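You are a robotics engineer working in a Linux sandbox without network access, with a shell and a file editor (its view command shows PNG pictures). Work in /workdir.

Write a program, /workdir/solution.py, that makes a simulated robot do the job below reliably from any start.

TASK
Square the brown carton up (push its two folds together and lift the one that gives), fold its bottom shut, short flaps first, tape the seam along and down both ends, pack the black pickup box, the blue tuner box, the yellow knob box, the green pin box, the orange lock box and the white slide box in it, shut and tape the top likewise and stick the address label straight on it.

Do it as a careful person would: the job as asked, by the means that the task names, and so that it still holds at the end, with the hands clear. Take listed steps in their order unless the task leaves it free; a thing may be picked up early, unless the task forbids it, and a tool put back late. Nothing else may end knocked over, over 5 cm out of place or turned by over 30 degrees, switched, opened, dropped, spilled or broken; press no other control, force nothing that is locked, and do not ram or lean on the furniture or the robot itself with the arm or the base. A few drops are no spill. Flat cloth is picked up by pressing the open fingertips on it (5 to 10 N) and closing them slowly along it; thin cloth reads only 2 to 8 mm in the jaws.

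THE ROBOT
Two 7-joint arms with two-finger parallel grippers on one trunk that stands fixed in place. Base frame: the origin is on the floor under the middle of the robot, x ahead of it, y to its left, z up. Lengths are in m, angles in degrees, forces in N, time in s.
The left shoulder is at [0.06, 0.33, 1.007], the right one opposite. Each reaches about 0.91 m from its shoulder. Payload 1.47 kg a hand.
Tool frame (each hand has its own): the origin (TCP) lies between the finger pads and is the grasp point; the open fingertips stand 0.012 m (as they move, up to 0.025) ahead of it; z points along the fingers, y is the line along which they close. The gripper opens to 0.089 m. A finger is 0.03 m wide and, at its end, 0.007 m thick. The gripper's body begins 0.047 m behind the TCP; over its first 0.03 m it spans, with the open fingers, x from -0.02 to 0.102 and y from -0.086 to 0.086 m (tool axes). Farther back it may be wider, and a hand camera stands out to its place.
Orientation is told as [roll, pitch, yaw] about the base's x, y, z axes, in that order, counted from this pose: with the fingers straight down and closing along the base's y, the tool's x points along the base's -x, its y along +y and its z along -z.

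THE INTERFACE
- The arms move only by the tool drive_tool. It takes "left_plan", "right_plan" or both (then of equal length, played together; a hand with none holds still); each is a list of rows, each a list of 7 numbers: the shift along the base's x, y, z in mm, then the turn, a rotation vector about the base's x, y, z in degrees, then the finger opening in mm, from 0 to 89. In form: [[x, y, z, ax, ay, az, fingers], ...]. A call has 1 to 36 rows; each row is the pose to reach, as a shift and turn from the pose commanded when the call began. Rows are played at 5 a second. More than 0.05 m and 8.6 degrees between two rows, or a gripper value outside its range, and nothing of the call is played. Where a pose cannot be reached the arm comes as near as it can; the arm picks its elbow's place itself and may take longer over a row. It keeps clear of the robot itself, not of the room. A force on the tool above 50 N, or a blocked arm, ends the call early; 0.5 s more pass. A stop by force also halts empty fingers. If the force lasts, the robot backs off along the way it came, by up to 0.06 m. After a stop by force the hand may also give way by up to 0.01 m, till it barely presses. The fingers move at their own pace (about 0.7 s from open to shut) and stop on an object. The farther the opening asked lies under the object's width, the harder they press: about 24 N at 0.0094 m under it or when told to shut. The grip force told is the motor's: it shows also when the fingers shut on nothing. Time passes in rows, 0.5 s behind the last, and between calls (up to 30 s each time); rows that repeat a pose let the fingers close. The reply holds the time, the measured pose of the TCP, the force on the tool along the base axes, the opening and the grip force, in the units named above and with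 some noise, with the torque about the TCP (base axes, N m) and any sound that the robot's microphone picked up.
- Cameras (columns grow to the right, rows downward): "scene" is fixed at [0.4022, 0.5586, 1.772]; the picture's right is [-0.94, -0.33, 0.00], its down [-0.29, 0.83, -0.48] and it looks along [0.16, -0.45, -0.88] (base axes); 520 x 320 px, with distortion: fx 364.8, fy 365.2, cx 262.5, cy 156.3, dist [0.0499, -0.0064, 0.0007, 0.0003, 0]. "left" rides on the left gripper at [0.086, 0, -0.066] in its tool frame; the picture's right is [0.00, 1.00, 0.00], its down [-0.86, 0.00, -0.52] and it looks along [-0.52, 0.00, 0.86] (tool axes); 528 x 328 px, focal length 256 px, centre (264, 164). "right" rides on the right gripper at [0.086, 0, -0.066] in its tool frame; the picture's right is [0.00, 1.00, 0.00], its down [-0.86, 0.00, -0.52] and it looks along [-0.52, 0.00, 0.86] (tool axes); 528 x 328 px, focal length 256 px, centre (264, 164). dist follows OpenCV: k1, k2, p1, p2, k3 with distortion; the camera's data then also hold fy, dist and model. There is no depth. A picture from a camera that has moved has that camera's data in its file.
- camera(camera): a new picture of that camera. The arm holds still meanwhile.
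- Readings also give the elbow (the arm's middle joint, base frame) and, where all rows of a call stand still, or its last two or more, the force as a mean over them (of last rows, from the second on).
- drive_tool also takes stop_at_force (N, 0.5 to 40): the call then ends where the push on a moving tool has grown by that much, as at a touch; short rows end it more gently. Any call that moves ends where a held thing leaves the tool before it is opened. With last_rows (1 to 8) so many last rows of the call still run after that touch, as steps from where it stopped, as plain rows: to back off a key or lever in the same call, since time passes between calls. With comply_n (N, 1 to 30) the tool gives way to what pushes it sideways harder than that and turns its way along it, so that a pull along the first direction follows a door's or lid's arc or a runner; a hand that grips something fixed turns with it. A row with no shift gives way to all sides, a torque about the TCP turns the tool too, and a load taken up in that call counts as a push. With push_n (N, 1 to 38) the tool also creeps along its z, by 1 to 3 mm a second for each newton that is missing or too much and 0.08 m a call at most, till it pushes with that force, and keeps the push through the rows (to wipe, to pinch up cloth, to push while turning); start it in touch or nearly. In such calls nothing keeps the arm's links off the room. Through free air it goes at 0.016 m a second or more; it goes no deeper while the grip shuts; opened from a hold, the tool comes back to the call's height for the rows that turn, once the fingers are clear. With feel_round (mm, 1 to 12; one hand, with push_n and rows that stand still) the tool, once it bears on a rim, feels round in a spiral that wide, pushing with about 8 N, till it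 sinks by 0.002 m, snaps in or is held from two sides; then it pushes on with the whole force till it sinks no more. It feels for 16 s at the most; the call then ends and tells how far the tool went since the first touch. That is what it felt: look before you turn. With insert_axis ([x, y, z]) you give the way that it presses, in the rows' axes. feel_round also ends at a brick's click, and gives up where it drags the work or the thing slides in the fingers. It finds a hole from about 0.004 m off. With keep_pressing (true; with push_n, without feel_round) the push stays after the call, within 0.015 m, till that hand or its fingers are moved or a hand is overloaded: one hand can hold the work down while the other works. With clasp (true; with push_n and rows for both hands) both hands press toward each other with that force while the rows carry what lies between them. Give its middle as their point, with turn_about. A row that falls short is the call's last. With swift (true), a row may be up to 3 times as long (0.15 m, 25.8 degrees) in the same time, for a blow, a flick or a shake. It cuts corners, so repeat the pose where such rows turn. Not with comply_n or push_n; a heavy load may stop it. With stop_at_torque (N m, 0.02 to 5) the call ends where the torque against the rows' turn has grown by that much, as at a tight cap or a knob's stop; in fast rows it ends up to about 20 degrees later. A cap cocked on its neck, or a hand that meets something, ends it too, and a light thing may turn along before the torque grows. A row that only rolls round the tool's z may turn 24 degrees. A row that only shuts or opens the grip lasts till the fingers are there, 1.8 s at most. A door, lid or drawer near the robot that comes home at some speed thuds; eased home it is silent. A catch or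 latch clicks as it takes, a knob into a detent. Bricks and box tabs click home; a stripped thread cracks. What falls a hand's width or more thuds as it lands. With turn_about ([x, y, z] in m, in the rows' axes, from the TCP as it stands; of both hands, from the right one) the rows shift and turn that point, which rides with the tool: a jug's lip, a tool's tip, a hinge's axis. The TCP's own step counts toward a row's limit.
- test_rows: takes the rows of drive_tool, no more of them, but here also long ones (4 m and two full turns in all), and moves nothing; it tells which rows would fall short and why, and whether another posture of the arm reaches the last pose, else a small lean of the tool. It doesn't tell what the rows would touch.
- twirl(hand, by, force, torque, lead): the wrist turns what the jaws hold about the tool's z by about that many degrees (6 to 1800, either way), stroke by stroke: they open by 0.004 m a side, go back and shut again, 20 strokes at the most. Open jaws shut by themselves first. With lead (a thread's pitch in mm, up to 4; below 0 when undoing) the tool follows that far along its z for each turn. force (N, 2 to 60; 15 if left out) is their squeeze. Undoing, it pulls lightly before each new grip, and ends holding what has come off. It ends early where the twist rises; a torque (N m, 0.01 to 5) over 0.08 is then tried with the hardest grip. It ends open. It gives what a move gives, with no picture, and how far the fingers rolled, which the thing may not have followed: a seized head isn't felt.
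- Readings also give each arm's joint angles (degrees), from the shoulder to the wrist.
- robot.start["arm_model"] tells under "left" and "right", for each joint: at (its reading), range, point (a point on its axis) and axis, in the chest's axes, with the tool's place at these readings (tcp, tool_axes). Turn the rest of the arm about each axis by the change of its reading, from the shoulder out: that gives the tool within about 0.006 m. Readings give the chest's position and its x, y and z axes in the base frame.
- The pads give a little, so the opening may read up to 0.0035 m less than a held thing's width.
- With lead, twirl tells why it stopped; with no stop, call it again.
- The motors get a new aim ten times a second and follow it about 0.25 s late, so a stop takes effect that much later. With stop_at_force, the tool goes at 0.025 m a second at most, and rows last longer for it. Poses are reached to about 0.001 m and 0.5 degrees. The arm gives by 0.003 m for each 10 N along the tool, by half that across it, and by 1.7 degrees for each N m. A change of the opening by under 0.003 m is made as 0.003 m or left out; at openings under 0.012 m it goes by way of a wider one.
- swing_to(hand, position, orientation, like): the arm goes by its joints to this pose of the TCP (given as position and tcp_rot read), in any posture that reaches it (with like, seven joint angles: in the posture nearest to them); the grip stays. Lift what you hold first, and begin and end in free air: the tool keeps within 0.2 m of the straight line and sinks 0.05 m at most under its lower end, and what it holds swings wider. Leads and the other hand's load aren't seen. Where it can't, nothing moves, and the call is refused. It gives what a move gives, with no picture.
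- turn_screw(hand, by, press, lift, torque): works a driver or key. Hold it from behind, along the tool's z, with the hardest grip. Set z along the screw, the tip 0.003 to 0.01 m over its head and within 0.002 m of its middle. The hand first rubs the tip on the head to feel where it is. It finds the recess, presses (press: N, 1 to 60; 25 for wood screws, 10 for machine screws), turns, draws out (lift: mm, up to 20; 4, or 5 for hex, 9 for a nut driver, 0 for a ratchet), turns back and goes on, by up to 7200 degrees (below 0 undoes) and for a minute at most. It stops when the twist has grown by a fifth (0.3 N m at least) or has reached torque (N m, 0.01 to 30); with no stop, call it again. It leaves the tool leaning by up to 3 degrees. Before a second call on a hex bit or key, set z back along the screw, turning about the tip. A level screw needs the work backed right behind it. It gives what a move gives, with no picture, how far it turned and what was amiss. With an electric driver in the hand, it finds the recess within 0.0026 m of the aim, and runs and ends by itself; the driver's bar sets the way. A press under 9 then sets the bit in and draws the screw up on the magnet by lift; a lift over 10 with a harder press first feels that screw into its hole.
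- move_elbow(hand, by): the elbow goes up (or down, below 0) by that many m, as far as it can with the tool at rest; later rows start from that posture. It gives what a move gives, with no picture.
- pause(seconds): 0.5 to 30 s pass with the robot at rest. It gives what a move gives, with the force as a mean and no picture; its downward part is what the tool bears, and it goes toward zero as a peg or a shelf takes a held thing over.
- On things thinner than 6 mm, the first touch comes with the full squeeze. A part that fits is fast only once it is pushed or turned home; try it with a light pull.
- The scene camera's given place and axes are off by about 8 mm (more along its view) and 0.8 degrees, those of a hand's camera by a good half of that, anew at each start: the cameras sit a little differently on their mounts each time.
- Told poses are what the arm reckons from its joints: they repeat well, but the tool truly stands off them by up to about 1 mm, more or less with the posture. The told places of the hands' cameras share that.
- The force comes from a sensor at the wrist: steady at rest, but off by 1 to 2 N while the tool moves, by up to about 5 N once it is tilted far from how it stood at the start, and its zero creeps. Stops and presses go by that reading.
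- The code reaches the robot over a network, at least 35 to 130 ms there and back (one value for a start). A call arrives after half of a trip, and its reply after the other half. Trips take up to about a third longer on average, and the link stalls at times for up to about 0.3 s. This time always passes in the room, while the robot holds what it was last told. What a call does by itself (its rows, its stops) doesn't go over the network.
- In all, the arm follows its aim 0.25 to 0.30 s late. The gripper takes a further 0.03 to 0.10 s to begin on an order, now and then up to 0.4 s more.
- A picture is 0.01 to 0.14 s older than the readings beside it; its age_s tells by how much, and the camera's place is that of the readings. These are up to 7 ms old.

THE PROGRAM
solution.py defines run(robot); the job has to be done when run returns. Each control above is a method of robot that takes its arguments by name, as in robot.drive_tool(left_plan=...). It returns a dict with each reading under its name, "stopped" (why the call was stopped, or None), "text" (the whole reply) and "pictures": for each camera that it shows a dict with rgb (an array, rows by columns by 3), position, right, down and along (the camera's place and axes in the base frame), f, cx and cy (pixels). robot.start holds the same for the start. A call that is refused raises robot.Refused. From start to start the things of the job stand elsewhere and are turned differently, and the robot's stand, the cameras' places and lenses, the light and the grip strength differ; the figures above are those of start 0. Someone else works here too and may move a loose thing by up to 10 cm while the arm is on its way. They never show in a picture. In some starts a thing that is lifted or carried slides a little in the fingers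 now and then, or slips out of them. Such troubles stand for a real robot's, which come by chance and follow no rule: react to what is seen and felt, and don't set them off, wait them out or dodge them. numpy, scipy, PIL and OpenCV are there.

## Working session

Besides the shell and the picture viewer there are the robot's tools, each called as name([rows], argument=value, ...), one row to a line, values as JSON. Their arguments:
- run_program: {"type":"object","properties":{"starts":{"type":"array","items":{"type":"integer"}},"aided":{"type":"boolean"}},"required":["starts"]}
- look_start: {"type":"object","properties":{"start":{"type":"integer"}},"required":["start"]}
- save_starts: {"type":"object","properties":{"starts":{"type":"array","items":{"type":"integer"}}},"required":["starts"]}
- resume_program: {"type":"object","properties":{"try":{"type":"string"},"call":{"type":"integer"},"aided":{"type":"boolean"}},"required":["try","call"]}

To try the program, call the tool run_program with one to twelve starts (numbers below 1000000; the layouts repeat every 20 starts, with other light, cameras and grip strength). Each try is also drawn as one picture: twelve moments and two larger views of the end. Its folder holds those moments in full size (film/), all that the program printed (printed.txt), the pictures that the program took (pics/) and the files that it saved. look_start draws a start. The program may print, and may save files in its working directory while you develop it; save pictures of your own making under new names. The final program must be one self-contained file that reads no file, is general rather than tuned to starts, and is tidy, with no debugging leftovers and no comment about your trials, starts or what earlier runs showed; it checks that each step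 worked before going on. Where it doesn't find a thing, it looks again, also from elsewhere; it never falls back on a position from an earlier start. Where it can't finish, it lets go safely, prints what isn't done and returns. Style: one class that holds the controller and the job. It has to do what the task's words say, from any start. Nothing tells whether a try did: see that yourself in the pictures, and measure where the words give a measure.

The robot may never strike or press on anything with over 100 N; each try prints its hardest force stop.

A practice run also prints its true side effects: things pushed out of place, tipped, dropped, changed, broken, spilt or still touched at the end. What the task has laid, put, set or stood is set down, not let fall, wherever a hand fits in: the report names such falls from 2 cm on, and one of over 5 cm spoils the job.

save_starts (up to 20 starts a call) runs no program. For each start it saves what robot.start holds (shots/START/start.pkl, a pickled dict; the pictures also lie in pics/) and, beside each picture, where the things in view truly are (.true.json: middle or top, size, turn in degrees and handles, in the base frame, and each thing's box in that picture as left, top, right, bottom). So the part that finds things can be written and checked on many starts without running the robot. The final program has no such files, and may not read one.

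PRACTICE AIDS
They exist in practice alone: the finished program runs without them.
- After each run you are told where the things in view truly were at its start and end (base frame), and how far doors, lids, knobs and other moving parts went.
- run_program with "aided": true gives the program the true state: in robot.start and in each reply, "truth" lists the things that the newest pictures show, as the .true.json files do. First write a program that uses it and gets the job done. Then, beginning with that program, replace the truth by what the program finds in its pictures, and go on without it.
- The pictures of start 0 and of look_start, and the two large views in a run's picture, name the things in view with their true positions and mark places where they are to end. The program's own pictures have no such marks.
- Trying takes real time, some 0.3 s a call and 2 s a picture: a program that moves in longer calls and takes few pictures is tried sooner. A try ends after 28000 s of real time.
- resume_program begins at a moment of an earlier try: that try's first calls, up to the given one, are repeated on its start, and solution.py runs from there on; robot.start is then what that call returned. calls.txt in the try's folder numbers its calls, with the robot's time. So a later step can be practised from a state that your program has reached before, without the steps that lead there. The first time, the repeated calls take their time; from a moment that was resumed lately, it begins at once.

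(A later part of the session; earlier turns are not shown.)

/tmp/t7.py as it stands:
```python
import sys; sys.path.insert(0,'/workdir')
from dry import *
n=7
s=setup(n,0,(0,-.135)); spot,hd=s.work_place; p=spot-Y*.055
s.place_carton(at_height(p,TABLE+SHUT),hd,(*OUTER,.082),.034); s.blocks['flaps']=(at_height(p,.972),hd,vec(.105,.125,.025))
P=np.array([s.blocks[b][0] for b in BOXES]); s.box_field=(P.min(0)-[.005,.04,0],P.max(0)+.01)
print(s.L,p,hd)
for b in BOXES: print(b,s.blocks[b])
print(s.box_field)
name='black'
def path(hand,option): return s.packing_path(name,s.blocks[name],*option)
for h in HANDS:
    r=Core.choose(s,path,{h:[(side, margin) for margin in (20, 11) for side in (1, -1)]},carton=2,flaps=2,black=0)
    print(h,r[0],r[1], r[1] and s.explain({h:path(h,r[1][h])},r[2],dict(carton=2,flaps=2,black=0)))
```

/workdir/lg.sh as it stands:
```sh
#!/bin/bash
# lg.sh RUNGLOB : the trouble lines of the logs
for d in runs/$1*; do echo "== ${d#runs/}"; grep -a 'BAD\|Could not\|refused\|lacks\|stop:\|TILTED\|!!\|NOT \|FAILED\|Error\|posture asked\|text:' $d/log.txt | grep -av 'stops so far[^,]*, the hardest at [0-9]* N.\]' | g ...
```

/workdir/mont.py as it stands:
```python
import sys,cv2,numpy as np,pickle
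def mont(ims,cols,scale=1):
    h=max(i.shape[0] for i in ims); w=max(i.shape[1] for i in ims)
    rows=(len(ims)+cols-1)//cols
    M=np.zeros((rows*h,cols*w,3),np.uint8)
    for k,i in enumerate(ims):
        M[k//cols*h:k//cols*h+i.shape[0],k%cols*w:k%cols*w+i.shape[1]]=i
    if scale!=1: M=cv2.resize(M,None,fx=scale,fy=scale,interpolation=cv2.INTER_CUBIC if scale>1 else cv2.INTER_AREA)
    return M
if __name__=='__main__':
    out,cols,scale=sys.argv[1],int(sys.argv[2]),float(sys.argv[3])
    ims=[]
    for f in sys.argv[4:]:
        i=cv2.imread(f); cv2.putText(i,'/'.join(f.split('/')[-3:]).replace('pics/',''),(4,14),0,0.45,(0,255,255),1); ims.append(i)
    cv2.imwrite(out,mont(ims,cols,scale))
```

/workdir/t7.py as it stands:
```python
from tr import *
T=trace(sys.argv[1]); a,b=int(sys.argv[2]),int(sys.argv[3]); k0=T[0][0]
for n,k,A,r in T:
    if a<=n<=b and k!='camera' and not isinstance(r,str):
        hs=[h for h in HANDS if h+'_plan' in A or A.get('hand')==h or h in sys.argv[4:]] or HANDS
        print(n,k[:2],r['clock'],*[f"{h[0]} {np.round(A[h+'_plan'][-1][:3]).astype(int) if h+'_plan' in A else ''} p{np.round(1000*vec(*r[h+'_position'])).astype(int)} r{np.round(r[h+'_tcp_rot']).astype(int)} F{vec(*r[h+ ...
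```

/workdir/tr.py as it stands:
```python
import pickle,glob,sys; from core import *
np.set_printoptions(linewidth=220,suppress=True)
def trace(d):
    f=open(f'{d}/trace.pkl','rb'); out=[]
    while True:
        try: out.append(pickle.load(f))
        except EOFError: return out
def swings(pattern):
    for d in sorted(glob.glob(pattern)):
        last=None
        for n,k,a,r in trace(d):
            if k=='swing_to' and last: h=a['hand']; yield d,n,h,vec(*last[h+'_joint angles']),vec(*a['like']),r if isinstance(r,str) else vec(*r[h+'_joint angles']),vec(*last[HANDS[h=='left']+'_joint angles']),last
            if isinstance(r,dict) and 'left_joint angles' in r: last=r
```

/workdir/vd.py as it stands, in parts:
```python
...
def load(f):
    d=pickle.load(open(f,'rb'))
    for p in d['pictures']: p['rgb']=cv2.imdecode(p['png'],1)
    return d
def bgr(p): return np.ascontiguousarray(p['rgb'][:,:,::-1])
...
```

run_program(starts=[41,44,51,53,48,58], aided=true)

```text
start 41: the program ran to its end; ended at 876 s after 582 calls; force stops 6, the hardest at 59 N; side effects: sh carton back bottom is still touched; sh carton front bottom is still touched; sh gun is still touched; picture: runs/092_start41/film.png
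truly, at the start (base frame, m): brown carton middle [0.585, -0.18, 0.852], turned -55.0 degrees; black pickup box middle [0.667, 0.249, 0.866], turned -176.0 degrees; brown carton inside top [0.553, -0.203, 0.923], turned -55.0 degrees; blue tuner box middle [0.564, 0.252, 0.865], turned 126.0 degrees; yellow knob box middle [0.51, 0.008, 0.863], turned -25.0 degrees; green pin box middle [0.479, 0.237, 0.861], turned 81.0 degrees; orange lock box middle [0.631, 0.015, 0.863], turned -90.0 degrees; white slide box middle [0.594, 0.112, 0.865], turned 179.0 degrees; address label middle [0.77, -0.061, 0.932], turned -90.0 degrees; brown carton left bottom flap middle [0.502, -0.195, 0.858], turned to 0.0 degrees (shut 90.0, open 0.0); brown carton front bottom flap middle [0.518, -0.226, 0.852], turned to 0.0 degrees (shut 90.0, open 0.0); brown carton left wall middle [0.565, -0.151, 0.858], turned to 2.0 degrees (shut 90.0, open 0.0); brown carton left top flap middle [0.629, -0.107, 0.858], turned to 0.0 degrees (shut 90.0, open 0.0); brown carton back bottom flap middle [0.598, -0.342, 0.861], turned to 0.0 degrees (shut 90.0, open 0.0); brown carton front top flap middle [0.652, -0.134, 0.852], turned to 0.0 degrees (shut 90.0, open 0.0); brown carton back wall middle [0.665, -0.295, 0.861], turned to 178.0 degrees (shut 90.0, open 0.0)
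truly, at the end (base frame, m): brown carton middle [0.623, -0.124, 0.967], turned 125.0 degrees; black pickup box middle [0.667, 0.249, 0.866], turned -176.0 degrees; brown carton inside top [0.563, -0.165, 1.006], turned 125.0 degrees; blue tuner box middle [0.564, 0.252, 0.865], turned 126.0 degrees; yellow knob box middle [0.51, 0.008, 0.863], turned -25.0 degrees; green pin box middle [0.479, 0.237, 0.861], turned 81.0 degrees; orange lock box middle [0.631, 0.015, 0.863], turned -90.0 degrees; white slide box middle [0.594, 0.112, 0.865], turned 179.0 degrees; address label middle [0.77, -0.061, 0.932], turned -90.0 degrees; brown carton right bottom flap middle [0.52, -0.104, 1.005], turned to 96.1 degrees (shut 90.0, open 0.0); brown carton back bottom flap middle [0.53, -0.18, 1.012], turned to 90.3 degrees (shut 90.0, open 0.0); brown carton front bottom flap middle [0.593, -0.144, 1.012], turned to 90.2 degrees (shut 90.0, open 0.0); brown carton right wall middle [0.501, -0.074, 0.966], turned to 87.3 degrees (shut 90.0, open 0.0); brown carton back wall middle [0.501, -0.2, 0.967], turned to 92.7 degrees (shut 90.0, open 0.0); red tape gun middle [0.648, -0.382, 0.992], turned 176.0 degrees; brown carton left bottom flap middle [0.603, -0.22, 1.009], turned to 89.9 degrees (shut 90.0, open 0.0)
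truly, parts that move: brown carton left bottom flap turns from 90 (shut) to 0 (open) degrees: 0 at the start, -0.3 to 147.5 on the way, 89.9 at the end; brown carton front bottom flap turns from 90 (shut) to 0 (open) degrees: 0 at the start, 0 to 90.4 on the way, 90.2 at the end; brown carton left wall turns from 90 (shut) to 0 (open) degrees: 2 at the start, 2 to 135 on the way, 87.3 at the end; brown carton left top flap turns from 90 (shut) to 0 (open) degrees: 0 at the start, 0 to 0 on the way, 0 at the end; brown carton back bottom flap turns from 90 (shut) to 0 (open) degrees: 0 at the start, -2.3 to 90.5 on the way, 90.3 at the end; brown carton front top flap turns from 90 (shut) to 0 (open) degrees: 0 at the start, -0.4 to 1.2 on the way, 0.8 at the end; brown carton back wall turns from 90 (shut) to 0 (open) degrees: 178 at the start, 45 to 178 on the way, 92.7 at the end; brown carton back top flap turns from 90 (shut) to 0 (open) degrees: 0 at the start, 0 to 0 on the way, 0 at the end
gave up at clear the hands mishaps 6 call 582 t=876 real 761 cpu 82

start 44: the program ran to its end; ended at 928 s after 611 calls; force stops 0; side effects: none; picture: runs/092_start44/film.png
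truly, at the start (base frame, m): brown carton middle [0.415, -0.218, 0.852], turned -70.0 degrees; black pickup box middle [0.377, 0.11, 0.866], turned 156.0 degrees; brown carton inside top [0.378, -0.232, 0.923], turned -70.0 degrees; blue tuner box middle [0.533, -0.01, 0.865], turned 62.0 degrees; yellow knob box middle [0.433, 0.01, 0.863], turned -52.0 degrees; green pin box middle [0.353, -0.003, 0.861], turned 13.0 degrees; orange lock box middle [0.408, 0.211, 0.863], turned -30.0 degrees; white slide box middle [0.505, 0.215, 0.865], turned 128.0 degrees; address label middle [0.62, -0.111, 0.932], turned -90.0 degrees; brown carton left bottom flap middle [0.33, -0.212, 0.858], turned to 0.0 degrees (shut 90.0, open 0.0); brown carton front bottom flap middle [0.338, -0.247, 0.852], turned to 0.0 degrees (shut 90.0, open 0.0); brown carton left wall middle [0.403, -0.185, 0.858], turned to 2.0 degrees (shut 90.0, open 0.0); brown carton back bottom flap middle [0.387, -0.378, 0.861], turned to 0.0 degrees (shut 90.0, open 0.0); brown carton back wall middle [0.463, -0.35, 0.861], turned to 178.0 degrees (shut 90.0, open 0.0); brown carton left top flap middle [0.475, -0.159, 0.858], turned to 0.0 degrees (shut 90.0, open 0.0); brown carton front top flap middle [0.491, -0.19, 0.852], turned to 0.0 degrees (shut 90.0, open 0.0)
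truly, at the end (base frame, m): brown carton middle [0.535, -0.219, 0.966], turned 108.0 degrees; black pickup box middle [0.377, 0.11, 0.866], turned 156.0 degrees; brown carton inside top [0.467, -0.242, 1.006], turned 108.0 degrees; blue tuner box middle [0.533, -0.01, 0.865], turned 62.0 degrees; yellow knob box middle [0.433, 0.01, 0.863], turned -52.0 degrees; green pin box middle [0.353, -0.003, 0.861], turned 13.0 degrees; orange lock box middle [0.408, 0.211, 0.863], turned -30.0 degrees; white slide box middle [0.505, 0.215, 0.865], turned 128.0 degrees; address label middle [0.62, -0.111, 0.932], turned -90.0 degrees; brown carton back bottom flap middle [0.431, -0.248, 1.012], turned to 90.3 degrees (shut 90.0, open 0.0); brown carton left wall middle [0.5, -0.34, 0.966], turned to 87.7 degrees (shut 90.0, open 0.0); brown carton back wall middle [0.397, -0.259, 0.966], turned to 92.3 degrees (shut 90.0, open 0.0); brown carton front bottom flap middle [0.502, -0.23, 1.012], turned to 90.3 degrees (shut 90.0, open 0.0); red tape gun middle [0.495, -0.583, 0.879], turned 3.0 degrees; brown carton left top flap middle [0.5, -0.34, 0.889], turned to 0.0 degrees (shut 90.0, open 0.0); brown carton right bottom flap middle [0.443, -0.172, 1.008], turned to 90.0 degrees (shut 90.0, open 0.0)
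truly, parts that move: brown carton left bottom flap turns from 90 (shut) to 0 (open) degrees: 0 at the start, -4.7 to 143.2 on the way, 90 at the end; brown carton front bottom flap turns from 90 (shut) to 0 (open) degrees: 0 at the start, 0 to 90.3 on the way, 90.3 at the end; brown carton left wall turns from 90 (shut) to 0 (open) degrees: 2 at the start, 2 to 135 on the way, 87.7 at the end; brown carton back bottom flap turns from 90 (shut) to 0 (open) degrees: 0 at the start, -2.1 to 90.3 on the way, 90.3 at the end; brown carton back wall turns from 90 (shut) to 0 (open) degrees: 178 at the start, 45 to 178 on the way, 92.3 at the end; brown carton left top flap turns from 90 (shut) to 0 (open) degrees: 0 at the start, 0 to 0 on the way, 0 at the end; brown carton front top flap turns from 90 (shut) to 0 (open) degrees: 0 at the start, 0 to 1.4 on the way, 0.8 at the end; brown carton back top flap turns from 90 (shut) to 0 (open) degrees: 0 at the start, -0.3 to 1 on the way, -0.3 at the end
gave up at tape the bottom from the other end mishaps 3 call 611 t=928 real 808 cpu 84

start 51: the program ran to its end; ended at 842 s after 556 calls; force stops 0; side effects: none; picture: runs/092_start51/film.png
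truly, at the start (base frame, m): black pickup box middle [0.533, -0.079, 0.866], turned -76.0 degrees; brown carton inside top [0.571, -0.319, 0.923], turned -73.0 degrees; blue tuner box middle [0.53, 0.041, 0.865], turned 27.0 degrees; yellow knob box middle [0.653, -0.102, 0.863], turned 97.0 degrees; green pin box middle [0.556, 0.145, 0.861], turned -28.0 degrees; orange lock box middle [0.642, 0.131, 0.863], turned -10.0 degrees; white slide box middle [0.684, 0.014, 0.865], turned -92.0 degrees; address label middle [0.77, -0.161, 0.932], turned -90.0 degrees; brown carton left bottom flap middle [0.524, -0.297, 0.858], turned to 0.0 degrees (shut 90.0, open 0.0); brown carton front bottom flap middle [0.531, -0.332, 0.852], turned to 0.0 degrees (shut 90.0, open 0.0); brown carton left wall middle [0.598, -0.274, 0.858], turned to 2.0 degrees (shut 90.0, open 0.0); brown carton back bottom flap middle [0.573, -0.465, 0.861], turned to 0.0 degrees (shut 90.0, open 0.0); brown carton left top flap middle [0.672, -0.251, 0.858], turned to 0.0 degrees (shut 90.0, open 0.0); brown carton right bottom flap middle [0.587, -0.498, 0.854], turned to -0.0 degrees (shut 90.0, open 0.0); brown carton back wall middle [0.65, -0.441, 0.861], turned to 178.0 degrees (shut 90.0, open 0.0); brown carton front top flap middle [0.686, -0.283, 0.852], turned to 0.0 degrees (shut 90.0, open 0.0)
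truly, at the end (base frame, m): brown carton middle [0.63, -0.26, 0.966], turned 118.0 degrees; black pickup box middle [0.533, -0.079, 0.866], turned -76.0 degrees; brown carton inside top [0.566, -0.294, 1.006], turned 118.0 degrees; blue tuner box middle [0.53, 0.041, 0.865], turned 27.0 degrees; yellow knob box middle [0.653, -0.102, 0.863], turned 97.0 degrees; green pin box middle [0.556, 0.145, 0.861], turned -28.0 degrees; orange lock box middle [0.642, 0.131, 0.863], turned -10.0 degrees; white slide box middle [0.684, 0.014, 0.865], turned -92.0 degrees; address label middle [0.77, -0.161, 0.932], turned -90.0 degrees; brown carton back wall middle [0.503, -0.328, 0.966], turned to 89.8 degrees (shut 90.0, open 0.0); brown carton back bottom flap middle [0.535, -0.311, 1.012], turned to 90.3 degrees (shut 90.0, open 0.0); brown carton left bottom flap middle [0.6, -0.357, 1.008], turned to 90.0 degrees (shut 90.0, open 0.0); brown carton right bottom flap middle [0.533, -0.231, 1.008], turned to 90.6 degrees (shut 90.0, open 0.0); brown carton left wall middle [0.617, -0.388, 0.966], turned to 90.2 degrees (shut 90.0, open 0.0); brown carton back top flap middle [0.503, -0.328, 0.885], turned to 0.3 degrees (shut 90.0, open 0.0); brown carton front bottom flap middle [0.598, -0.277, 1.012], turned to 90.2 degrees (shut 90.0, open 0.0)
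truly, parts that move: brown carton left bottom flap turns from 90 (shut) to 0 (open) degrees: 0 at the start, 0 to 138.9 on the way, 90 at the end; brown carton front bottom flap turns from 90 (shut) to 0 (open) degrees: 0 at the start, 0 to 90.4 on the way, 90.2 at the end; brown carton left wall turns from 90 (shut) to 0 (open) degrees: 2 at the start, 2 to 135 on the way, 90.2 at the end; brown carton back bottom flap turns from 90 (shut) to 0 (open) degrees: 0 at the start, -2.4 to 90.4 on the way, 90.3 at the end; brown carton left top flap turns from 90 (shut) to 0 (open) degrees: 0 at the start, -0.3 to 0 on the way, -0.2 at the end; brown carton right bottom flap turns from 90 (shut) to 0 (open) degrees: -0 at the start, -0 to 151.4 on the way, 90.6 at the end; brown carton back wall turns from 90 (shut) to 0 (open) degrees: 178 at the start, 45 to 178 on the way, 89.8 at the end; brown carton front top flap turns from 90 (shut) to 0 (open) degrees: 0 at the start, 0 to 1.1 on the way, 0.7 at the end
gave up at tape the bottom from the other end mishaps 3 call 556 t=842 real 725 cpu 83

start 53: the program ran to its end; ended at 914 s after 617 calls; force stops 0; side effects: none; picture: runs/092_start53/film.png
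truly, at the start (base frame, m): brown carton middle [0.485, -0.227, 0.852], turned -86.0 degrees; black pickup box middle [0.493, -0.022, 0.866], turned -18.0 degrees; brown carton inside top [0.446, -0.23, 0.923], turned -86.0 degrees; blue tuner box middle [0.448, 0.123, 0.865], turned 88.0 degrees; yellow knob box middle [0.587, -0.017, 0.863], turned -55.0 degrees; green pin box middle [0.392, -0.039, 0.861], turned -10.0 degrees; orange lock box middle [0.581, 0.056, 0.863], turned -178.0 degrees; white slide box middle [0.522, 0.17, 0.865], turned 60.0 degrees; address label middle [0.67, -0.111, 0.932], turned -90.0 degrees; brown carton left bottom flap middle [0.406, -0.198, 0.858], turned to 0.0 degrees (shut 90.0, open 0.0); brown carton front bottom flap middle [0.404, -0.233, 0.852], turned to 0.0 degrees (shut 90.0, open 0.0); brown carton left wall middle [0.483, -0.192, 0.858], turned to 2.0 degrees (shut 90.0, open 0.0); brown carton back bottom flap middle [0.414, -0.373, 0.861], turned to 0.0 degrees (shut 90.0, open 0.0); brown carton right bottom flap middle [0.421, -0.407, 0.854], turned to -0.0 degrees (shut 90.0, open 0.0); brown carton back wall middle [0.496, -0.367, 0.861], turned to 178.0 degrees (shut 90.0, open 0.0); brown carton left top flap middle [0.56, -0.187, 0.858], turned to 0.0 degrees (shut 90.0, open 0.0)
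truly, at the end (base frame, m): brown carton middle [0.56, -0.206, 0.966], turned 112.0 degrees; black pickup box middle [0.493, -0.022, 0.866], turned -18.0 degrees; brown carton inside top [0.493, -0.233, 1.006], turned 112.0 degrees; blue tuner box middle [0.448, 0.123, 0.865], turned 88.0 degrees; yellow knob box middle [0.587, -0.017, 0.863], turned -55.0 degrees; green pin box middle [0.392, -0.039, 0.861], turned -10.0 degrees; orange lock box middle [0.581, 0.056, 0.863], turned -178.0 degrees; white slide box middle [0.522, 0.17, 0.865], turned 60.0 degrees; address label middle [0.67, -0.111, 0.932], turned -90.0 degrees; brown carton back bottom flap middle [0.459, -0.245, 1.012], turned to 90.3 degrees (shut 90.0, open 0.0); brown carton back wall middle [0.426, -0.259, 0.966], turned to 90.8 degrees (shut 90.0, open 0.0); brown carton left wall middle [0.533, -0.331, 0.966], turned to 89.2 degrees (shut 90.0, open 0.0); brown carton front bottom flap middle [0.527, -0.219, 1.012], turned to 90.3 degrees (shut 90.0, open 0.0); brown carton back top flap middle [0.426, -0.259, 0.885], turned to -0.2 degrees (shut 90.0, open 0.0); brown carton right bottom flap middle [0.465, -0.167, 1.008], turned to 90.0 degrees (shut 90.0, open 0.0); brown carton left top flap middle [0.533, -0.331, 0.889], turned to -0.0 degrees (shut 90.0, open 0.0)
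truly, parts that move: brown carton left bottom flap turns from 90 (shut) to 0 (open) degrees: 0 at the start, 0 to 148.4 on the way, 90 at the end; brown carton front bottom flap turns from 90 (shut) to 0 (open) degrees: 0 at the start, 0 to 90.3 on the way, 90.3 at the end; brown carton left wall turns from 90 (shut) to 0 (open) degrees: 2 at the start, 2 to 135 on the way, 89.2 at the end; brown carton back bottom flap turns from 90 (shut) to 0 (open) degrees: 0 at the start, -2.1 to 90.3 on the way, 90.3 at the end; brown carton right bottom flap turns from 90 (shut) to 0 (open) degrees: -0 at the start, -0 to 142 on the way, 90 at the end; brown carton back wall turns from 90 (shut) to 0 (open) degrees: 178 at the start, 45 to 178 on the way, 90.8 at the end; brown carton left top flap turns from 90 (shut) to 0 (open) degrees: 0 at the start, 0 to 0 on the way, -0 at the end; brown carton front top flap turns from 90 (shut) to 0 (open) degrees: 0 at the start, 0 to 1.6 on the way, 1.6 at the end
gave up at tape the bottom from the other end mishaps 4 call 617 t=914 real 815 cpu 94

start 48: the program ran to its end; ended at 935 s after 624 calls; force stops 0; side effects: none; picture: runs/092_start48/film.png
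truly, at the start (base frame, m): brown carton middle [0.576, -0.131, 0.852], turned -90.0 degrees; black pickup box middle [0.505, 0.079, 0.866], turned -92.0 degrees; brown carton inside top [0.537, -0.131, 0.923], turned -90.0 degrees; blue tuner box middle [0.518, 0.194, 0.865], turned -97.0 degrees; yellow knob box middle [0.589, 0.029, 0.863], turned -43.0 degrees; green pin box middle [0.673, 0.103, 0.861], turned 124.0 degrees; orange lock box middle [0.634, 0.27, 0.863], turned -63.0 degrees; white slide box middle [0.676, 0.19, 0.865], turned 35.0 degrees; address label middle [0.77, -0.011, 0.932], turned -90.0 degrees; brown carton left bottom flap middle [0.499, -0.096, 0.858], turned to 0.0 degrees (shut 90.0, open 0.0); brown carton front bottom flap middle [0.495, -0.131, 0.852], turned to 0.0 degrees (shut 90.0, open 0.0); brown carton back bottom flap middle [0.496, -0.271, 0.861], turned to 0.0 degrees (shut 90.0, open 0.0); brown carton left wall middle [0.576, -0.096, 0.858], turned to 2.0 degrees (shut 90.0, open 0.0); brown carton back wall middle [0.577, -0.271, 0.861], turned to 178.0 degrees (shut 90.0, open 0.0); brown carton left top flap middle [0.653, -0.095, 0.858], turned to 0.0 degrees (shut 90.0, open 0.0)
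truly, at the end (base frame, m): brown carton middle [0.635, -0.109, 0.966], turned 118.0 degrees; black pickup box middle [0.505, 0.079, 0.866], turned -92.0 degrees; brown carton inside top [0.572, -0.143, 1.006], turned 118.0 degrees; blue tuner box middle [0.518, 0.194, 0.865], turned -97.0 degrees; yellow knob box middle [0.589, 0.029, 0.863], turned -43.0 degrees; green pin box middle [0.673, 0.103, 0.861], turned 124.0 degrees; orange lock box middle [0.634, 0.27, 0.863], turned -63.0 degrees; white slide box middle [0.676, 0.19, 0.865], turned 35.0 degrees; address label middle [0.77, -0.011, 0.932], turned -90.0 degrees
truly, parts that move: brown carton left bottom flap turns from 90 (shut) to 0 (open) degrees: 0 at the start, -0.4 to 139.5 on the way, 90 at the end; brown carton front bottom flap turns from 90 (shut) to 0 (open) degrees: 0 at the start, 0 to 90.3 on the way, 90.2 at the end; brown carton back bottom flap turns from 90 (shut) to 0 (open) degrees: 0 at the start, -2.4 to 90.3 on the way, 90.3 at the end; brown carton left wall turns from 90 (shut) to 0 (open) degrees: 2 at the start, 2 to 135 on the way, 90 at the end; brown carton back wall turns from 90 (shut) to 0 (open) degrees: 178 at the start, 45 to 178 on the way, 90 at the end; brown carton left top flap turns from 90 (shut) to 0 (open) degrees: 0 at the start, -0.4 to 0 on the way, -0.4 at the end; brown carton front top flap turns from 90 (shut) to 0 (open) degrees: 0 at the start, 0 to 1 on the way, 0.7 at the end; brown carton back top flap turns from 90 (shut) to 0 (open) degrees: 0 at the start, -0.2 to 0.6 on the way, -0 at the end
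gave up at tape the bottom from the other end mishaps 3 call 624 t=934 real 803 cpu 87

start 58: the program ran to its end; ended at 858 s after 549 calls; force stops 0; side effects: none; picture: runs/092_start58/film.png
truly, at the start (base frame, m): brown carton middle [0.555, -0.16, 0.852], turned -90.0 degrees; black pickup box middle [0.451, 0.033, 0.866], turned -2.0 degrees; brown carton inside top [0.515, -0.16, 0.923], turned -90.0 degrees; blue tuner box middle [0.466, 0.244, 0.865], turned -69.0 degrees; yellow knob box middle [0.548, 0.03, 0.863], turned -85.0 degrees; green pin box middle [0.641, 0.23, 0.861], turned -107.0 degrees; orange lock box middle [0.551, 0.179, 0.863], turned 129.0 degrees; white slide box middle [0.466, 0.11, 0.865], turned -6.0 degrees; address label middle [0.72, -0.061, 0.932], turned -90.0 degrees; brown carton left bottom flap middle [0.478, -0.125, 0.858], turned to 0.0 degrees (shut 90.0, open 0.0); brown carton front bottom flap middle [0.474, -0.16, 0.852], turned to 0.0 degrees (shut 90.0, open 0.0); brown carton left wall middle [0.555, -0.125, 0.858], turned to 2.0 degrees (shut 90.0, open 0.0); brown carton back bottom flap middle [0.474, -0.3, 0.861], turned to 0.0 degrees (shut 90.0, open 0.0); brown carton back wall middle [0.555, -0.3, 0.861], turned to 178.0 degrees (shut 90.0, open 0.0); brown carton left top flap middle [0.632, -0.125, 0.858], turned to 0.0 degrees (shut 90.0, open 0.0); brown carton front top flap middle [0.636, -0.16, 0.852], turned to 0.0 degrees (shut 90.0, open 0.0)
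truly, at the end (base frame, m): brown carton middle [0.602, -0.165, 0.966], turned 116.0 degrees; black pickup box middle [0.451, 0.033, 0.866], turned -2.0 degrees; brown carton inside top [0.538, -0.197, 1.006], turned 116.0 degrees; blue tuner box middle [0.466, 0.244, 0.865], turned -69.0 degrees; yellow knob box middle [0.548, 0.03, 0.863], turned -85.0 degrees; green pin box middle [0.641, 0.23, 0.861], turned -107.0 degrees; orange lock box middle [0.551, 0.179, 0.863], turned 129.0 degrees; white slide box middle [0.466, 0.11, 0.865], turned -6.0 degrees; address label middle [0.72, -0.061, 0.932], turned -90.0 degrees; brown carton back wall middle [0.472, -0.227, 0.966], turned to 91.0 degrees (shut 90.0, open 0.0); brown carton back bottom flap middle [0.504, -0.211, 1.012], turned to 90.3 degrees (shut 90.0, open 0.0)
truly, parts that move: brown carton left bottom flap turns from 90 (shut) to 0 (open) degrees: 0 at the start, 0 to 144.8 on the way, 90 at the end; brown carton front bottom flap turns from 90 (shut) to 0 (open) degrees: 0 at the start, 0 to 90.3 on the way, 90.2 at the end; brown carton left wall turns from 90 (shut) to 0 (open) degrees: 2 at the start, 2 to 135 on the way, 89 at the end; brown carton back bottom flap turns from 90 (shut) to 0 (open) degrees: 0 at the start, -2.1 to 90.3 on the way, 90.3 at the end; brown carton back wall turns from 90 (shut) to 0 (open) degrees: 178 at the start, 45 to 178 on the way, 91 at the end; brown carton left top flap turns from 90 (shut) to 0 (open) degrees: 0 at the start, 0 to 0 on the way, -0 at the end; brown carton front top flap turns from 90 (shut) to 0 (open) degrees: 0 at the start, -0.4 to 0.7 on the way, -0.4 at the end; brown carton back top flap turns from 90 (shut) to 0 (open) degrees: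 0 at the start, -0.1 to 0.8 on the way, -0.1 at the end
gave up at tape the bottom from the other end mishaps 3 call 549 t=858 real 740 cpu 79
```

```bash
cd /workdir; N=12 W=170 ./lg.sh 092 ; grep -a -A22 'STEP 8 ' runs/092_start44/log.txt | cut -c1-200
```

```text
== 092_start41
   stop: stopped in row 3 (right hand): the held thing left the tool; the commanded pose is now the measured one {} [0.0, 70.5]
   refused left [ 20. -10.  -4.  87. -77.  93.  22.] it found no way there; nothing moved
   posture asked [-170.   32.  152.  126.   -0.   38.  -19.] got [-160.   36.  145.  126.  -11.   38.  -12.]
#439 t=676 BAD d32 carton [0.5  1.   0.43 0.5 ] [ 572 -182  -58   84   83   87   52   72    0    0] err [  3  -2   0  -3 -13  -3 -39 -18] 
Could not tape the bottom from the other end: the tape does not hold the flaps
#445 t=681 BAD d33 carton [ 0.42 14.    0.42  0.41] [ 571 -182  -59   84   84   64   52   40    0    0] err [  3  -1   0  -3 -12 -26 -38 -50] 
#517 t=789 BAD d40 carton [0.44 1.   0.43 0.44] [ 572 -181  -58   84   84   66   53   37    0    0] err [  2  -1   0  -3 -12 -24 -37 -53] 
Could not tape the bottom from the other end: the tape does not hold the flaps
#523 t=794 BAD d41 carton [0.43 1.  ] [ 571 -179  -58   88   78   96   52   41    0    0] err [  1   2   0   1 -18   6 -38 -49] 
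   !! a move ended early (stopped in row 21 (right hand): the force on the tool passed its limit at 56 N (the readings are from after the stop); the commanded pose is now
   text: ['heard: snap, thud', 'stopped in row 21 (right hand): the force on the tool passed its limit at 56 N (the readings are from after the stop); the commanded pose 
Could not tape the bottom from the other end: a move ended early (stopped in row 21 (right hand): the force on the tool passed its limit at 56 N (the readings are from af
== 092_start44
#394 t=617 BAD d30 carton [0.5  1.   0.44 0.5 ] [ 466 -235  -72   88   90   50   51   74    0    0] err [  2   2   0   1   0 -40 -39 -17] 
Could not tape the bottom from the other end: the tape does not hold the flaps
#399 t=621 BAD d31 carton [0.51 1.  ] [ 465 -232  -72   91   89   80   51   73    0    0] err [  1   5   0   3   0 -10 -39 -17] 
#465 t=717 BAD d38 carton [0.5  1.   0.45 0.5 ] [ 467 -235  -72   88   90   69   52   73    0    0] err [  2   3   0   1   0 -21 -39 -17] 
Could not tape the bottom from the other end: the tape does not hold the flaps
#470 t=722 BAD d39 carton [0.53 1.  ] [ 467 -235  -72   88   81   82   52   74    0    0] err [  2   3   0   1  -9  -8 -39 -17] 
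#535 t=817 BAD d46 carton [0.47 1.   0.45 0.47] [ 467 -237  -71   88   82   82   52   46    0    0] err [  2   2   0   0  -8  -8 -38 -44] 
Could not tape the bottom from the other end: the tape does not hold the flaps
#540 t=822 BAD d47 carton [0.49 1.  ] [ 467 -236  -72   88   93   50   51   73    0    0] err [  2   2   0   0   3 -40 -39 -17] 
#604 t=916 BAD d54 carton [0.52 1.   0.45 0.52] [ 466 -230  -72   94  102   88   52   73    0    0] err [ -1   9   0   7  12  -2 -38 -17] 
Could not tape the bottom from the other end: the tape does not hold the flaps
== 092_start48
#91 t=129 BAD d4 carton [0.51 1.  ] [ 561 -219  -91    2   -2   -1   -2    3    1    0] err [ 0 -4  0  0 -2  0 -2  3] 
#396 t=609 BAD d30 carton [0.52 1.   0.41 0.52] [ 570 -141  -62   90   97   90   51   74    0    0] err [  0   1   0   0   7   0 -39 -16] 
Could not tape the bottom from the other end: the tape does not hold the flaps
#402 t=615 BAD d31 carton [0.52 1.  ] [ 570 -141  -62   90   98   98   51   73    0    0] err [  0   1   0   0   8   8 -39 -17] 
   posture asked [-170.   36.  154.  129.   -5.   38.  -13.] got [-161.   38.  148.  129.  -14.   38.   -7.]
#470 t=714 BAD d38 carton [0.51 1.   0.41 0.51] [ 571 -141  -62   90   83   84   51   74    0    0] err [  0   1   0   0  -7  -6 -39 -17] 
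Could not tape the bottom from the other end: the tape does not hold the flaps
#475 t=719 BAD d39 carton [0.52 1.  ] [ 571 -141  -62   90  102   84   51   74    0    0] err [  1   1   0   0  12  -6 -39 -16] 
#545 t=821 BAD d46 carton [0.52 1.   0.41 0.52] [ 571 -141  -62   91   85   82   51   71    0    0] err [  0   2  -1   1  -5  -8 -39 -19] 
Could not tape the bottom from the other end: the tape does not hold the flaps
#550 t=825 BAD d47 carton [0.5 1. ] [ 571 -140  -62   91   84   81   51   71    0    0] err [  0   2  -1   1  -6  -9 -39 -19] 
#617 t=922 BAD d54 carton [0.51 1.   0.4  0.51] [ 572 -141  -62   91   84   82   51   74    0    0] err [  0   2   0   1  -6  -8 -39 -17] 
== 092_start51
   stop: stopped in row 3 (right hand): the held thing left the tool; the commanded pose is now the measured one {} [0.0, 69.6]
#87 t=130 BAD d4 carton [0.59 1.  ] [ 592 -361  -74    1   -3    2    1   -3    1    0] err [ 2 -4  0 -1 -3  2  1 -3] 
   stop: stopped in row 31 (right hand): the held thing left the tool; the commanded pose is now the measured one {'right': 11.0} [40.0, 0.0]
   !! a thing slipped out of the fingers q [26.0, 32.0, 31.0, 77.0, -14.0, 45.0, -6.0] [-4.0, 14.0, -23.0, 114.0, 65.0, 27.0, -30.0] gap 190 balls 20,10
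Could not tape the bottom from the other end: a thing slipped out of the fingers
#381 t=586 BAD d29 carton [0.54 1.   0.44 0.54] [ 567 -292  -62   91   84   82   55   74    0    0] err [  1   1   0   1  -7  -8 -36 -16] 
#411 t=631 BAD d32 carton [0.51 1.   0.42 0.51] [ 567 -292  -62   91   94   82   56   75    0    0] err [  1   1   0   1   3  -7 -34 -15] 
Could not tape the bottom from the other end: the tape does not hold the flaps
#417 t=636 BAD d33 carton [0.51 1.  ] [ 567 -292  -62   91  113   72   57   94    0    0] err [  1   1   0   1  22 -18 -34   4] 
#482 t=733 BAD d40 carton [0.51 1.   0.45 0.51] [ 568 -294  -62   90   83   73   54   74    0    0] err [  2   0   0  -1  -7 -17 -36 -16] 
Could not tape the bottom from the other end: the tape does not hold the flaps
#487 t=738 BAD d41 carton [0.51 1.  ] [ 568 -294  -62   90   70   79   54   74    0    0] err [  2   0   0   0 -21 -11 -36 -16] 
== 092_start53
   travel lacks 6 mm
   stop: stopped in row 9 (right hand): the held thing left the tool; the commanded pose is now the measured one {'right': 11.0} [40.099999999999994, 0.0]
   !! a thing slipped out of the fingers q [-7.0, 22.0, 64.0, 102.0, -19.0, 39.0, -5.0] [8.0, -8.0, -39.0, 134.0, 56.0, 36.0, -29.0] gap 245 balls 20,10
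Could not tape the bottom from one end: a thing slipped out of the fingers
#414 t=628 BAD d34 carton [0.49 1.   0.43 0.49] [ 493 -231  -68   89   79   50   53   73    0    0] err [  0   0   0   0 -11 -40 -37 -17] 
Could not tape the bottom from the other end: the tape does not hold the flaps
#420 t=633 BAD d35 carton [0.51 1.  ] [ 492 -231  -68   90   82   20   53   73    0    0] err [  0   1   0   1  -7 -70 -37 -17] 
#480 t=721 BAD d42 carton [0.52 1.   0.42 0.52] [ 492 -232  -68   90   81   81   53   73    0    0] err [  0   1   0   1  -8  -9 -37 -17] 
Could not tape the bottom from the other end: the tape does not hold the flaps
#486 t=726 BAD d43 carton [0.53 1.  ] [ 492 -232  -68   90   81   82   53   73    0    0] err [  0   1   0   1  -9  -8 -37 -17] 
#546 t=811 BAD d50 carton [0.5  1.   0.42 0.5 ] [ 492 -232  -68   90   71   82   53   73    0    0] err [  0   1   0   1 -19  -8 -37 -17] 
Could not tape the bottom from the other end: the tape does not hold the flaps
== 092_start58
#59 t=71 BAD d1 carton [0.55 1.  ] [ 555 -230  -88    3   -2    0    2    3    1    0] err [ 0  0  2  1 -2  0  2  3] 
#352 t=561 BAD d28 carton [0.45 1.   0.45 0.45] [ 536 -196  -64   89   79   93   51   40    0    0] err [  0   0   0   0 -11   3 -39 -50] 
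Could not tape the bottom from the other end: the tape does not hold the flaps
#356 t=565 BAD d29 carton [0.46 1.  ] [ 536 -195  -64   90   69   71   51   46    0    0] err [  0   0   0   1 -21 -19 -39 -44] 
#416 t=656 BAD d36 carton [0.47 1.   0.45 0.47] [ 536 -196  -64   89   93   90   51   45    0    0] err [  0   0   0   0   3   0 -39 -45] 
Could not tape the bottom from the other end: the tape does not hold the flaps
#420 t=660 BAD d37 carton [0.47 1.  ] [ 536 -196  -64   90   93   81   52   45    0    0] err [  0  -1   0   1   3  -9 -38 -45] 
#479 t=750 BAD d44 carton [0.53 1.   0.46 0.53] [ 537 -196  -64   89   99   73   52   73    0    0] err [  0   0   0   0   9 -17 -39 -17] 
Could not tape the bottom from the other end: the tape does not hold the flaps
#483 t=754 BAD d45 carton [0.52 1.  ] [ 537 -195  -64   90   90   70   51   73    0    0] err [  0   0   0   1   0 -20 -39 -17] 
#543 t=846 BAD d52 carton [0.46 1.   0.44 0.46] [ 538 -196  -64   89   94   90   51   46    0    0] err [  1   0   0   0   4   0 -39 -45] 
Could not tape the bottom from the other end: the tape does not hold the flaps
#330 t=525 STEP 8 tape the bottom from the other end
   look: [(25, 50, -90)] cost 0.4 L 0.0 R 0.4 gap 443
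#334 t=530  d24 gun [0.74] err [3.1 1.  0. ] 0.0 at [ 0.497 -0.582] 3
   lay_tape: [(30, 1), 0] cost 1.5 L 0.5 R 0.9 gap 55
#345 t=542  d25 there True [ 0.46  0.46 -0.16 -0.34  0.76  0.49] true off [-2 -2  0  0  0  0  0  0]
#349 t=548  d26 regun [0.74] err [1.7 1.3 0. ] 0.2 at [ 0.496 -0.582] 3
#354 t=558  d27 seat [0.73] [ 4.3 -0.3  0.4 -0.1] w 22.0 err [-1.6 -0.8 -0.2]
[123,18 d9 5N*] [123,42 d12 5N*] rips 2
[79,64 d5 8N*] [55,64 d5 8N*] [32,64 d5 8N*] [8,64 d5 7N*] [-15,64 d5 7N*] rips 5
#372 t=584  d28 seat [0.71] [ 4.3 -0.9 -0.5  0.3] w 22.0 err [-0.9 -0.5 -0.8]
   look: [(25, 50, -90)] cost 0.5 L 0.0 R 0.5 gap 321
#385 t=608  d29 gun [0.74]  at [ 0.496 -0.582] 3
   look: [(25, 50, 0), (25, 50, -90)] cost 0.8 L 0.5 R 0.3 gap 319
#394 t=617 BAD d30 carton [0.5  1.   0.44 0.5 ] [ 466 -235  -72   88   90   50   51   74    0    0] err [  2   2   0   1   0 -40 -39 -17] 
Could not tape the bottom from the other end: the tape does not hold the flaps
#394 t=617 RECOVER
   look: [(25, 50, 0), (25, 50, -90)] cost 0.6 L 0.3 R 0.3 gap 319
#399 t=621 BAD d31 carton [0.51 1.  ] [ 465 -232  -72   91   89   80   51   73    0    0] err [  1   5   0   3   0 -10 -39 -17] 
   look: [(25, 50, -90)] cost 0.4 L 0.0 R 0.4 gap 411
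#403 t=626  d32 gun [0.74] err [3.8 0.2 0. ] -0.2 at [ 0.497 -0.582] 3
   lay_tape: [(30, 1), 0] cost 1.5 L 0.5 R 0.9 gap 55
#415 t=639  d33 there True [ 0.45  0.45 -0.15 -2.06  0.38 -0.59] true off [-1 -5  0 -3  0 10 39 17]
#420 t=648  d34 regun [0.71] err [1.4 0.6 0. ] 0.1 at [ 0.494 -0.581] 3
```

```bash
cd /workdir && grep -a -A45 '^#523' runs/092_start41/log.txt | cut -c1-210 | grep -av 'text: ..stops so far[^,]*, the hardest at [0-9]* N.\]'; python t7.py runs/092_start41 556 575 | cut -c1-170
```

```text
#523 t=794 BAD d41 carton [0.43 1.  ] [ 571 -179  -58   88   78   96   52   41    0    0] err [  1   2   0   1 -18   6 -38 -49] 
   look: [(25, 50, 90)] cost 0.2 L 0.0 R 0.2 gap 388
#527 t=799  d42 gun [0.76]  at [ 0.667 -0.493] -0
   lay_tape: [(40, 1), 0] cost 1.9 L 0.5 R 1.4 gap 70
#538 t=811  d43 there True [ 0.49  0.49  0.38 -5.31  0.16  0.55] true off [-1 -1  0 -1 18 -6 38 49]
#544 t=820  d44 regun [0.73] err [0.6 1.  0. ] -0.1 at [ 0.665 -0.493] -0
#549 t=831  d45 seat [0.71] [ 2.7 -1.  -0.7 -0.2] w 22.0 err [-0.7 -1.3 -0.6]
[123,18 d10 4N*] [123,42 d11 5N*] rips 2
[79,64 d4 7N*] [55,64 d4 8N*] [32,64 d4 8N*] [8,64 d4 8N*] [-15,64 d4 8N*] rips 5
#566 t=856  d46 seat [0.74] [ 2.6 -1.4 -2.4 -0.4] w 22.0 err [-0.3 -1.5 -2. ]
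   !! a move ended early (stopped in row 21 (right hand): the force on the tool passed its limit at 56 N (the readings are from after the stop); the commanded pose is now the measured one) q [41.0, 8.0, 1.0, 11
   text: ['heard: snap, thud', 'stopped in row 21 (right hand): the force on the tool passed its limit at 56 N (the readings are from after the stop); the commanded pose is now the measured one']
Could not tape the bottom from the other end: a move ended early (stopped in row 21 (right hand): the force on the tool passed its limit at 56 N (the readings are from after the stop); the commanded pose is now
#567 t=861 RECOVER
#569 t=862 BAD d47 seat [0.17] False w 65.69999999999999 False
   !! a move ended early (stopped in row 3 (right hand): the force on the tool passed its limit at 59 N (the readings are from after the stop); the commanded pose is now the measured one) q [41.0, 8.0, 1.0, 112
   text: ['stopped in row 3 (right hand): the force on the tool passed its limit at 59 N (the readings are from after the stop); the commanded pose is now the measured one']
Could not tape the bottom from the other end: a move ended early (stopped in row 3 (right hand): the force on the tool passed its limit at 59 N (the readings are from after the stop); the commanded pose is now 
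Not done: tape the bottom from the other end, lay it on its side, set it upright, spread its flaps, pack the black box, pack the blue box, pack the yellow box, pack the green box, pack the orange box, pack the 
#570 t=864 STEP 99 clear the hands
#572 t=865 BAD d48 seat [0.21] False w 67.2 False
   !! a move ended early (stopped in row 3 (right hand): the force on the tool passed its limit at 59 N (the readings are from after the stop); the commanded pose is now the measured one) q [41.0, 8.0, 1.0, 112
   text: ['stopped in row 3 (right hand): the force on the tool passed its limit at 59 N (the readings are from after the stop); the commanded pose is now the measured one']
Could not clear the hands: a move ended early (stopped in row 3 (right hand): the force on the tool passed its limit at 59 N (the readings are from after the stop); the commanded pose is now the measured one)
#573 t=866 RECOVER
#575 t=868 BAD d49 seat [0.16] False w 67.6 False
   !! a move ended early (stopped in row 4 (right hand): the force on the tool passed its limit at 58 N (the readings are from after the stop); the commanded pose is now the measured one) q [41.0, 8.0, 1.0, 112
   text: ['stopped in row 4 (right hand): the force on the tool passed its limit at 58 N (the readings are from after the stop); the commanded pose is now the measured one']
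Could not clear the hands: a move ended early (stopped in row 4 (right hand): the force on the tool passed its limit at 58 N (the readings are from after the stop); the commanded pose is now the measured one)
#576 t=870 RECOVER
#578 t=871 BAD d50 seat [0.17] False w 69.9 False
   !! a move ended early (stopped in row 4 (right hand): the force on the tool passed its limit at 57 N (the readings are from after the stop); the commanded pose is now the measured one) q [41.0, 8.0, 1.0, 112
   text: ['stopped in row 4 (right hand): the force on the tool passed its limit at 57 N (the readings are from after the stop); the commanded pose is now the measured one']
Could not clear the hands: a move ended early (stopped in row 4 (right hand): the force on the tool passed its limit at 57 N (the readings are from after the stop); the commanded pose is now the measured one)
#579 t=872 RECOVER
#581 t=874 BAD d51 seat [0.17] False w 75.1 False
   !! a move ended early (stopped in row 5 (right hand): the force on the tool passed its limit at 56 N (the readings are from after the stop); the commanded pose is now the measured one) q [41.0, 8.0, 1.0, 112
   text: ['stopped in row 5 (right hand): the force on the tool passed its limit at 56 N (the readings are from after the stop); the commanded pose is now the measured one']
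Could not clear the hands: a move ended early (stopped in row 5 (right hand): the force on the tool passed its limit at 56 N (the readings are from after the stop); the commanded pose is now the measured one)
#582 t=876 gave up at clear the hands
556 dr 840.1 r [0 1 0] p[ 646 -304 1175] r[ -2 -44  33] F[ 2.1 -3.8 -4.9] w22.4/20
557 dr 841.9 r [ 0  0 24] p[ 646 -303 1200] r[ -2 -44  33] F[ 1.7 -3.9 -4.6] w22.4/20 heard: rip
558 dr 845.0 r [-5  9 22] p[ 640 -291 1221] r[  0 -44  32] F[-0.3  0.2 -4.6] w22.0/20 heard: rip
559 dr 846.0 r [ 0  0 -4] p[ 640 -292 1220] r[  0 -44  32] F[ 0.  -0.4  2.3] w22.0/20
560 dr 847.6 r [-12  20   0] p[ 628 -272 1220] r[  0 -44  32] F[ 0.3 -0.5  2.8] w22.0/20 heard: rip
561 dr 849.2 r [-12  20   0] p[ 615 -252 1220] r[  0 -44  31] F[ 0.4 -0.3  3.1] w22.0/19 heard: rip
562 dr 850.8 r [-12  20   0] p[ 603 -233 1220] r[  0 -44  32] F[ 0.2 -0.5  3.2] w22.0/20 heard: rip
563 dr 852.4 r [-12  20   0] p[ 591 -212 1220] r[  0 -44  32] F[ 0.1 -0.5  3.1] w22.0/20 heard: rip
564 dr 854.0 r [-12  20   0] p[ 579 -193 1220] r[  0 -44  32] F[ 0.1 -0.5  3.2] w22.0/20 heard: rip
565 pa 855.6 l  p[ 527 -106 1040] r[  0  41 122] F[-1.9  2.2  8.8] w40.4/1 r  p[ 579 -193 1220] r[  0 -44  32] F[ 0.2 -0.5  3.2] w22.0/20
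567 dr 860.6 r [  33 -311 -317] p[ 646 -379 1095] r[-27 -30  76] F[-0.8  2.4  9.8] w65.7/20 heard: snap, thud stopped in row 21 (right hand): the force on the tool passed
568 pa 862.1 l  p[ 526 -107 1041] r[  0  41 121] F[0.4 0.5 1.6] w40.0/0 r  p[ 646 -382 1096] r[-27 -30  75] F[-1.3  1.4 10. ] w65.7/20
570 dr 863.5 r [ -37 -132 -200] p[ 648 -375 1096] r[-28 -28  76] F[0.  2.  9.3] w67.2/20 stopped in row 3 (right hand): the force on the tool passed 
571 pa 865.1 l  p[ 526 -107 1041] r[  0  41 121] F[-1.1  1.1  2.2] w40.0/0 r  p[ 649 -380 1097] r[-29 -28  76] F[-1.6  1.  10.9] w67.2/19
573 dr 866.4 r [ -39 -136 -201] p[ 651 -374 1097] r[-30 -28  77] F[-0.4  3.  10.1] w67.6/19 stopped in row 3 (right hand): the force on the tool passed 
574 pa 868.0 l  p[ 526 -107 1041] r[  0  41 121] F[-0.5  0.9  1.7] w40.0/0 r  p[ 652 -378 1098] r[-30 -28  77] F[-1.3  1.3 12.5] w67.6/20
```

```bash
cd /workdir && mkdir -p v && python - <<'EOF'
from vd import *
ims=[]
for n in (46,47):
    d=load(f'runs/092_start41/look{n:03}.pkl'); ims.append(bgr(d['pictures'][0])[:, :, ::-1][:,:,::-1]); print(d['pictures'][0]['truth'].get('red tape gun'))
f=sorted(glob.glob('runs/092_start41/film/*'))
print(f[-3:])
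e=cv2.imread(f[-1]); e=cv2.resize(e,(1056,int(e.shape[0]*1056/e.shape[1])))
cv2.imwrite('v/a.png',np.vstack([np.hstack(ims),e]))
EOF
```

```text
{'name': 'red tape gun', 'centre': [0.587, -0.208, 1.167], 'size': [0.307, 0.125, 0.058], 'yaw': -51.0, 'tilt': 90, 'foot_top_z': [1.013, 1.321], 'handles': [[0.578, -0.193, 1.261]]}
{'name': 'red tape gun', 'centre': [0.64, -0.37, 0.987], 'size': [0.307, 0.125, 0.058], 'yaw': 137.0, 'tilt': 94, 'foot_top_z': [0.821, 1.153], 'handles': [[0.643, -0.379, 1.081]]}
['runs/092_start41/film/09_789s.png', 'runs/092_start41/film/10_799s.png', 'runs/092_start41/film/11_876s.png']
```

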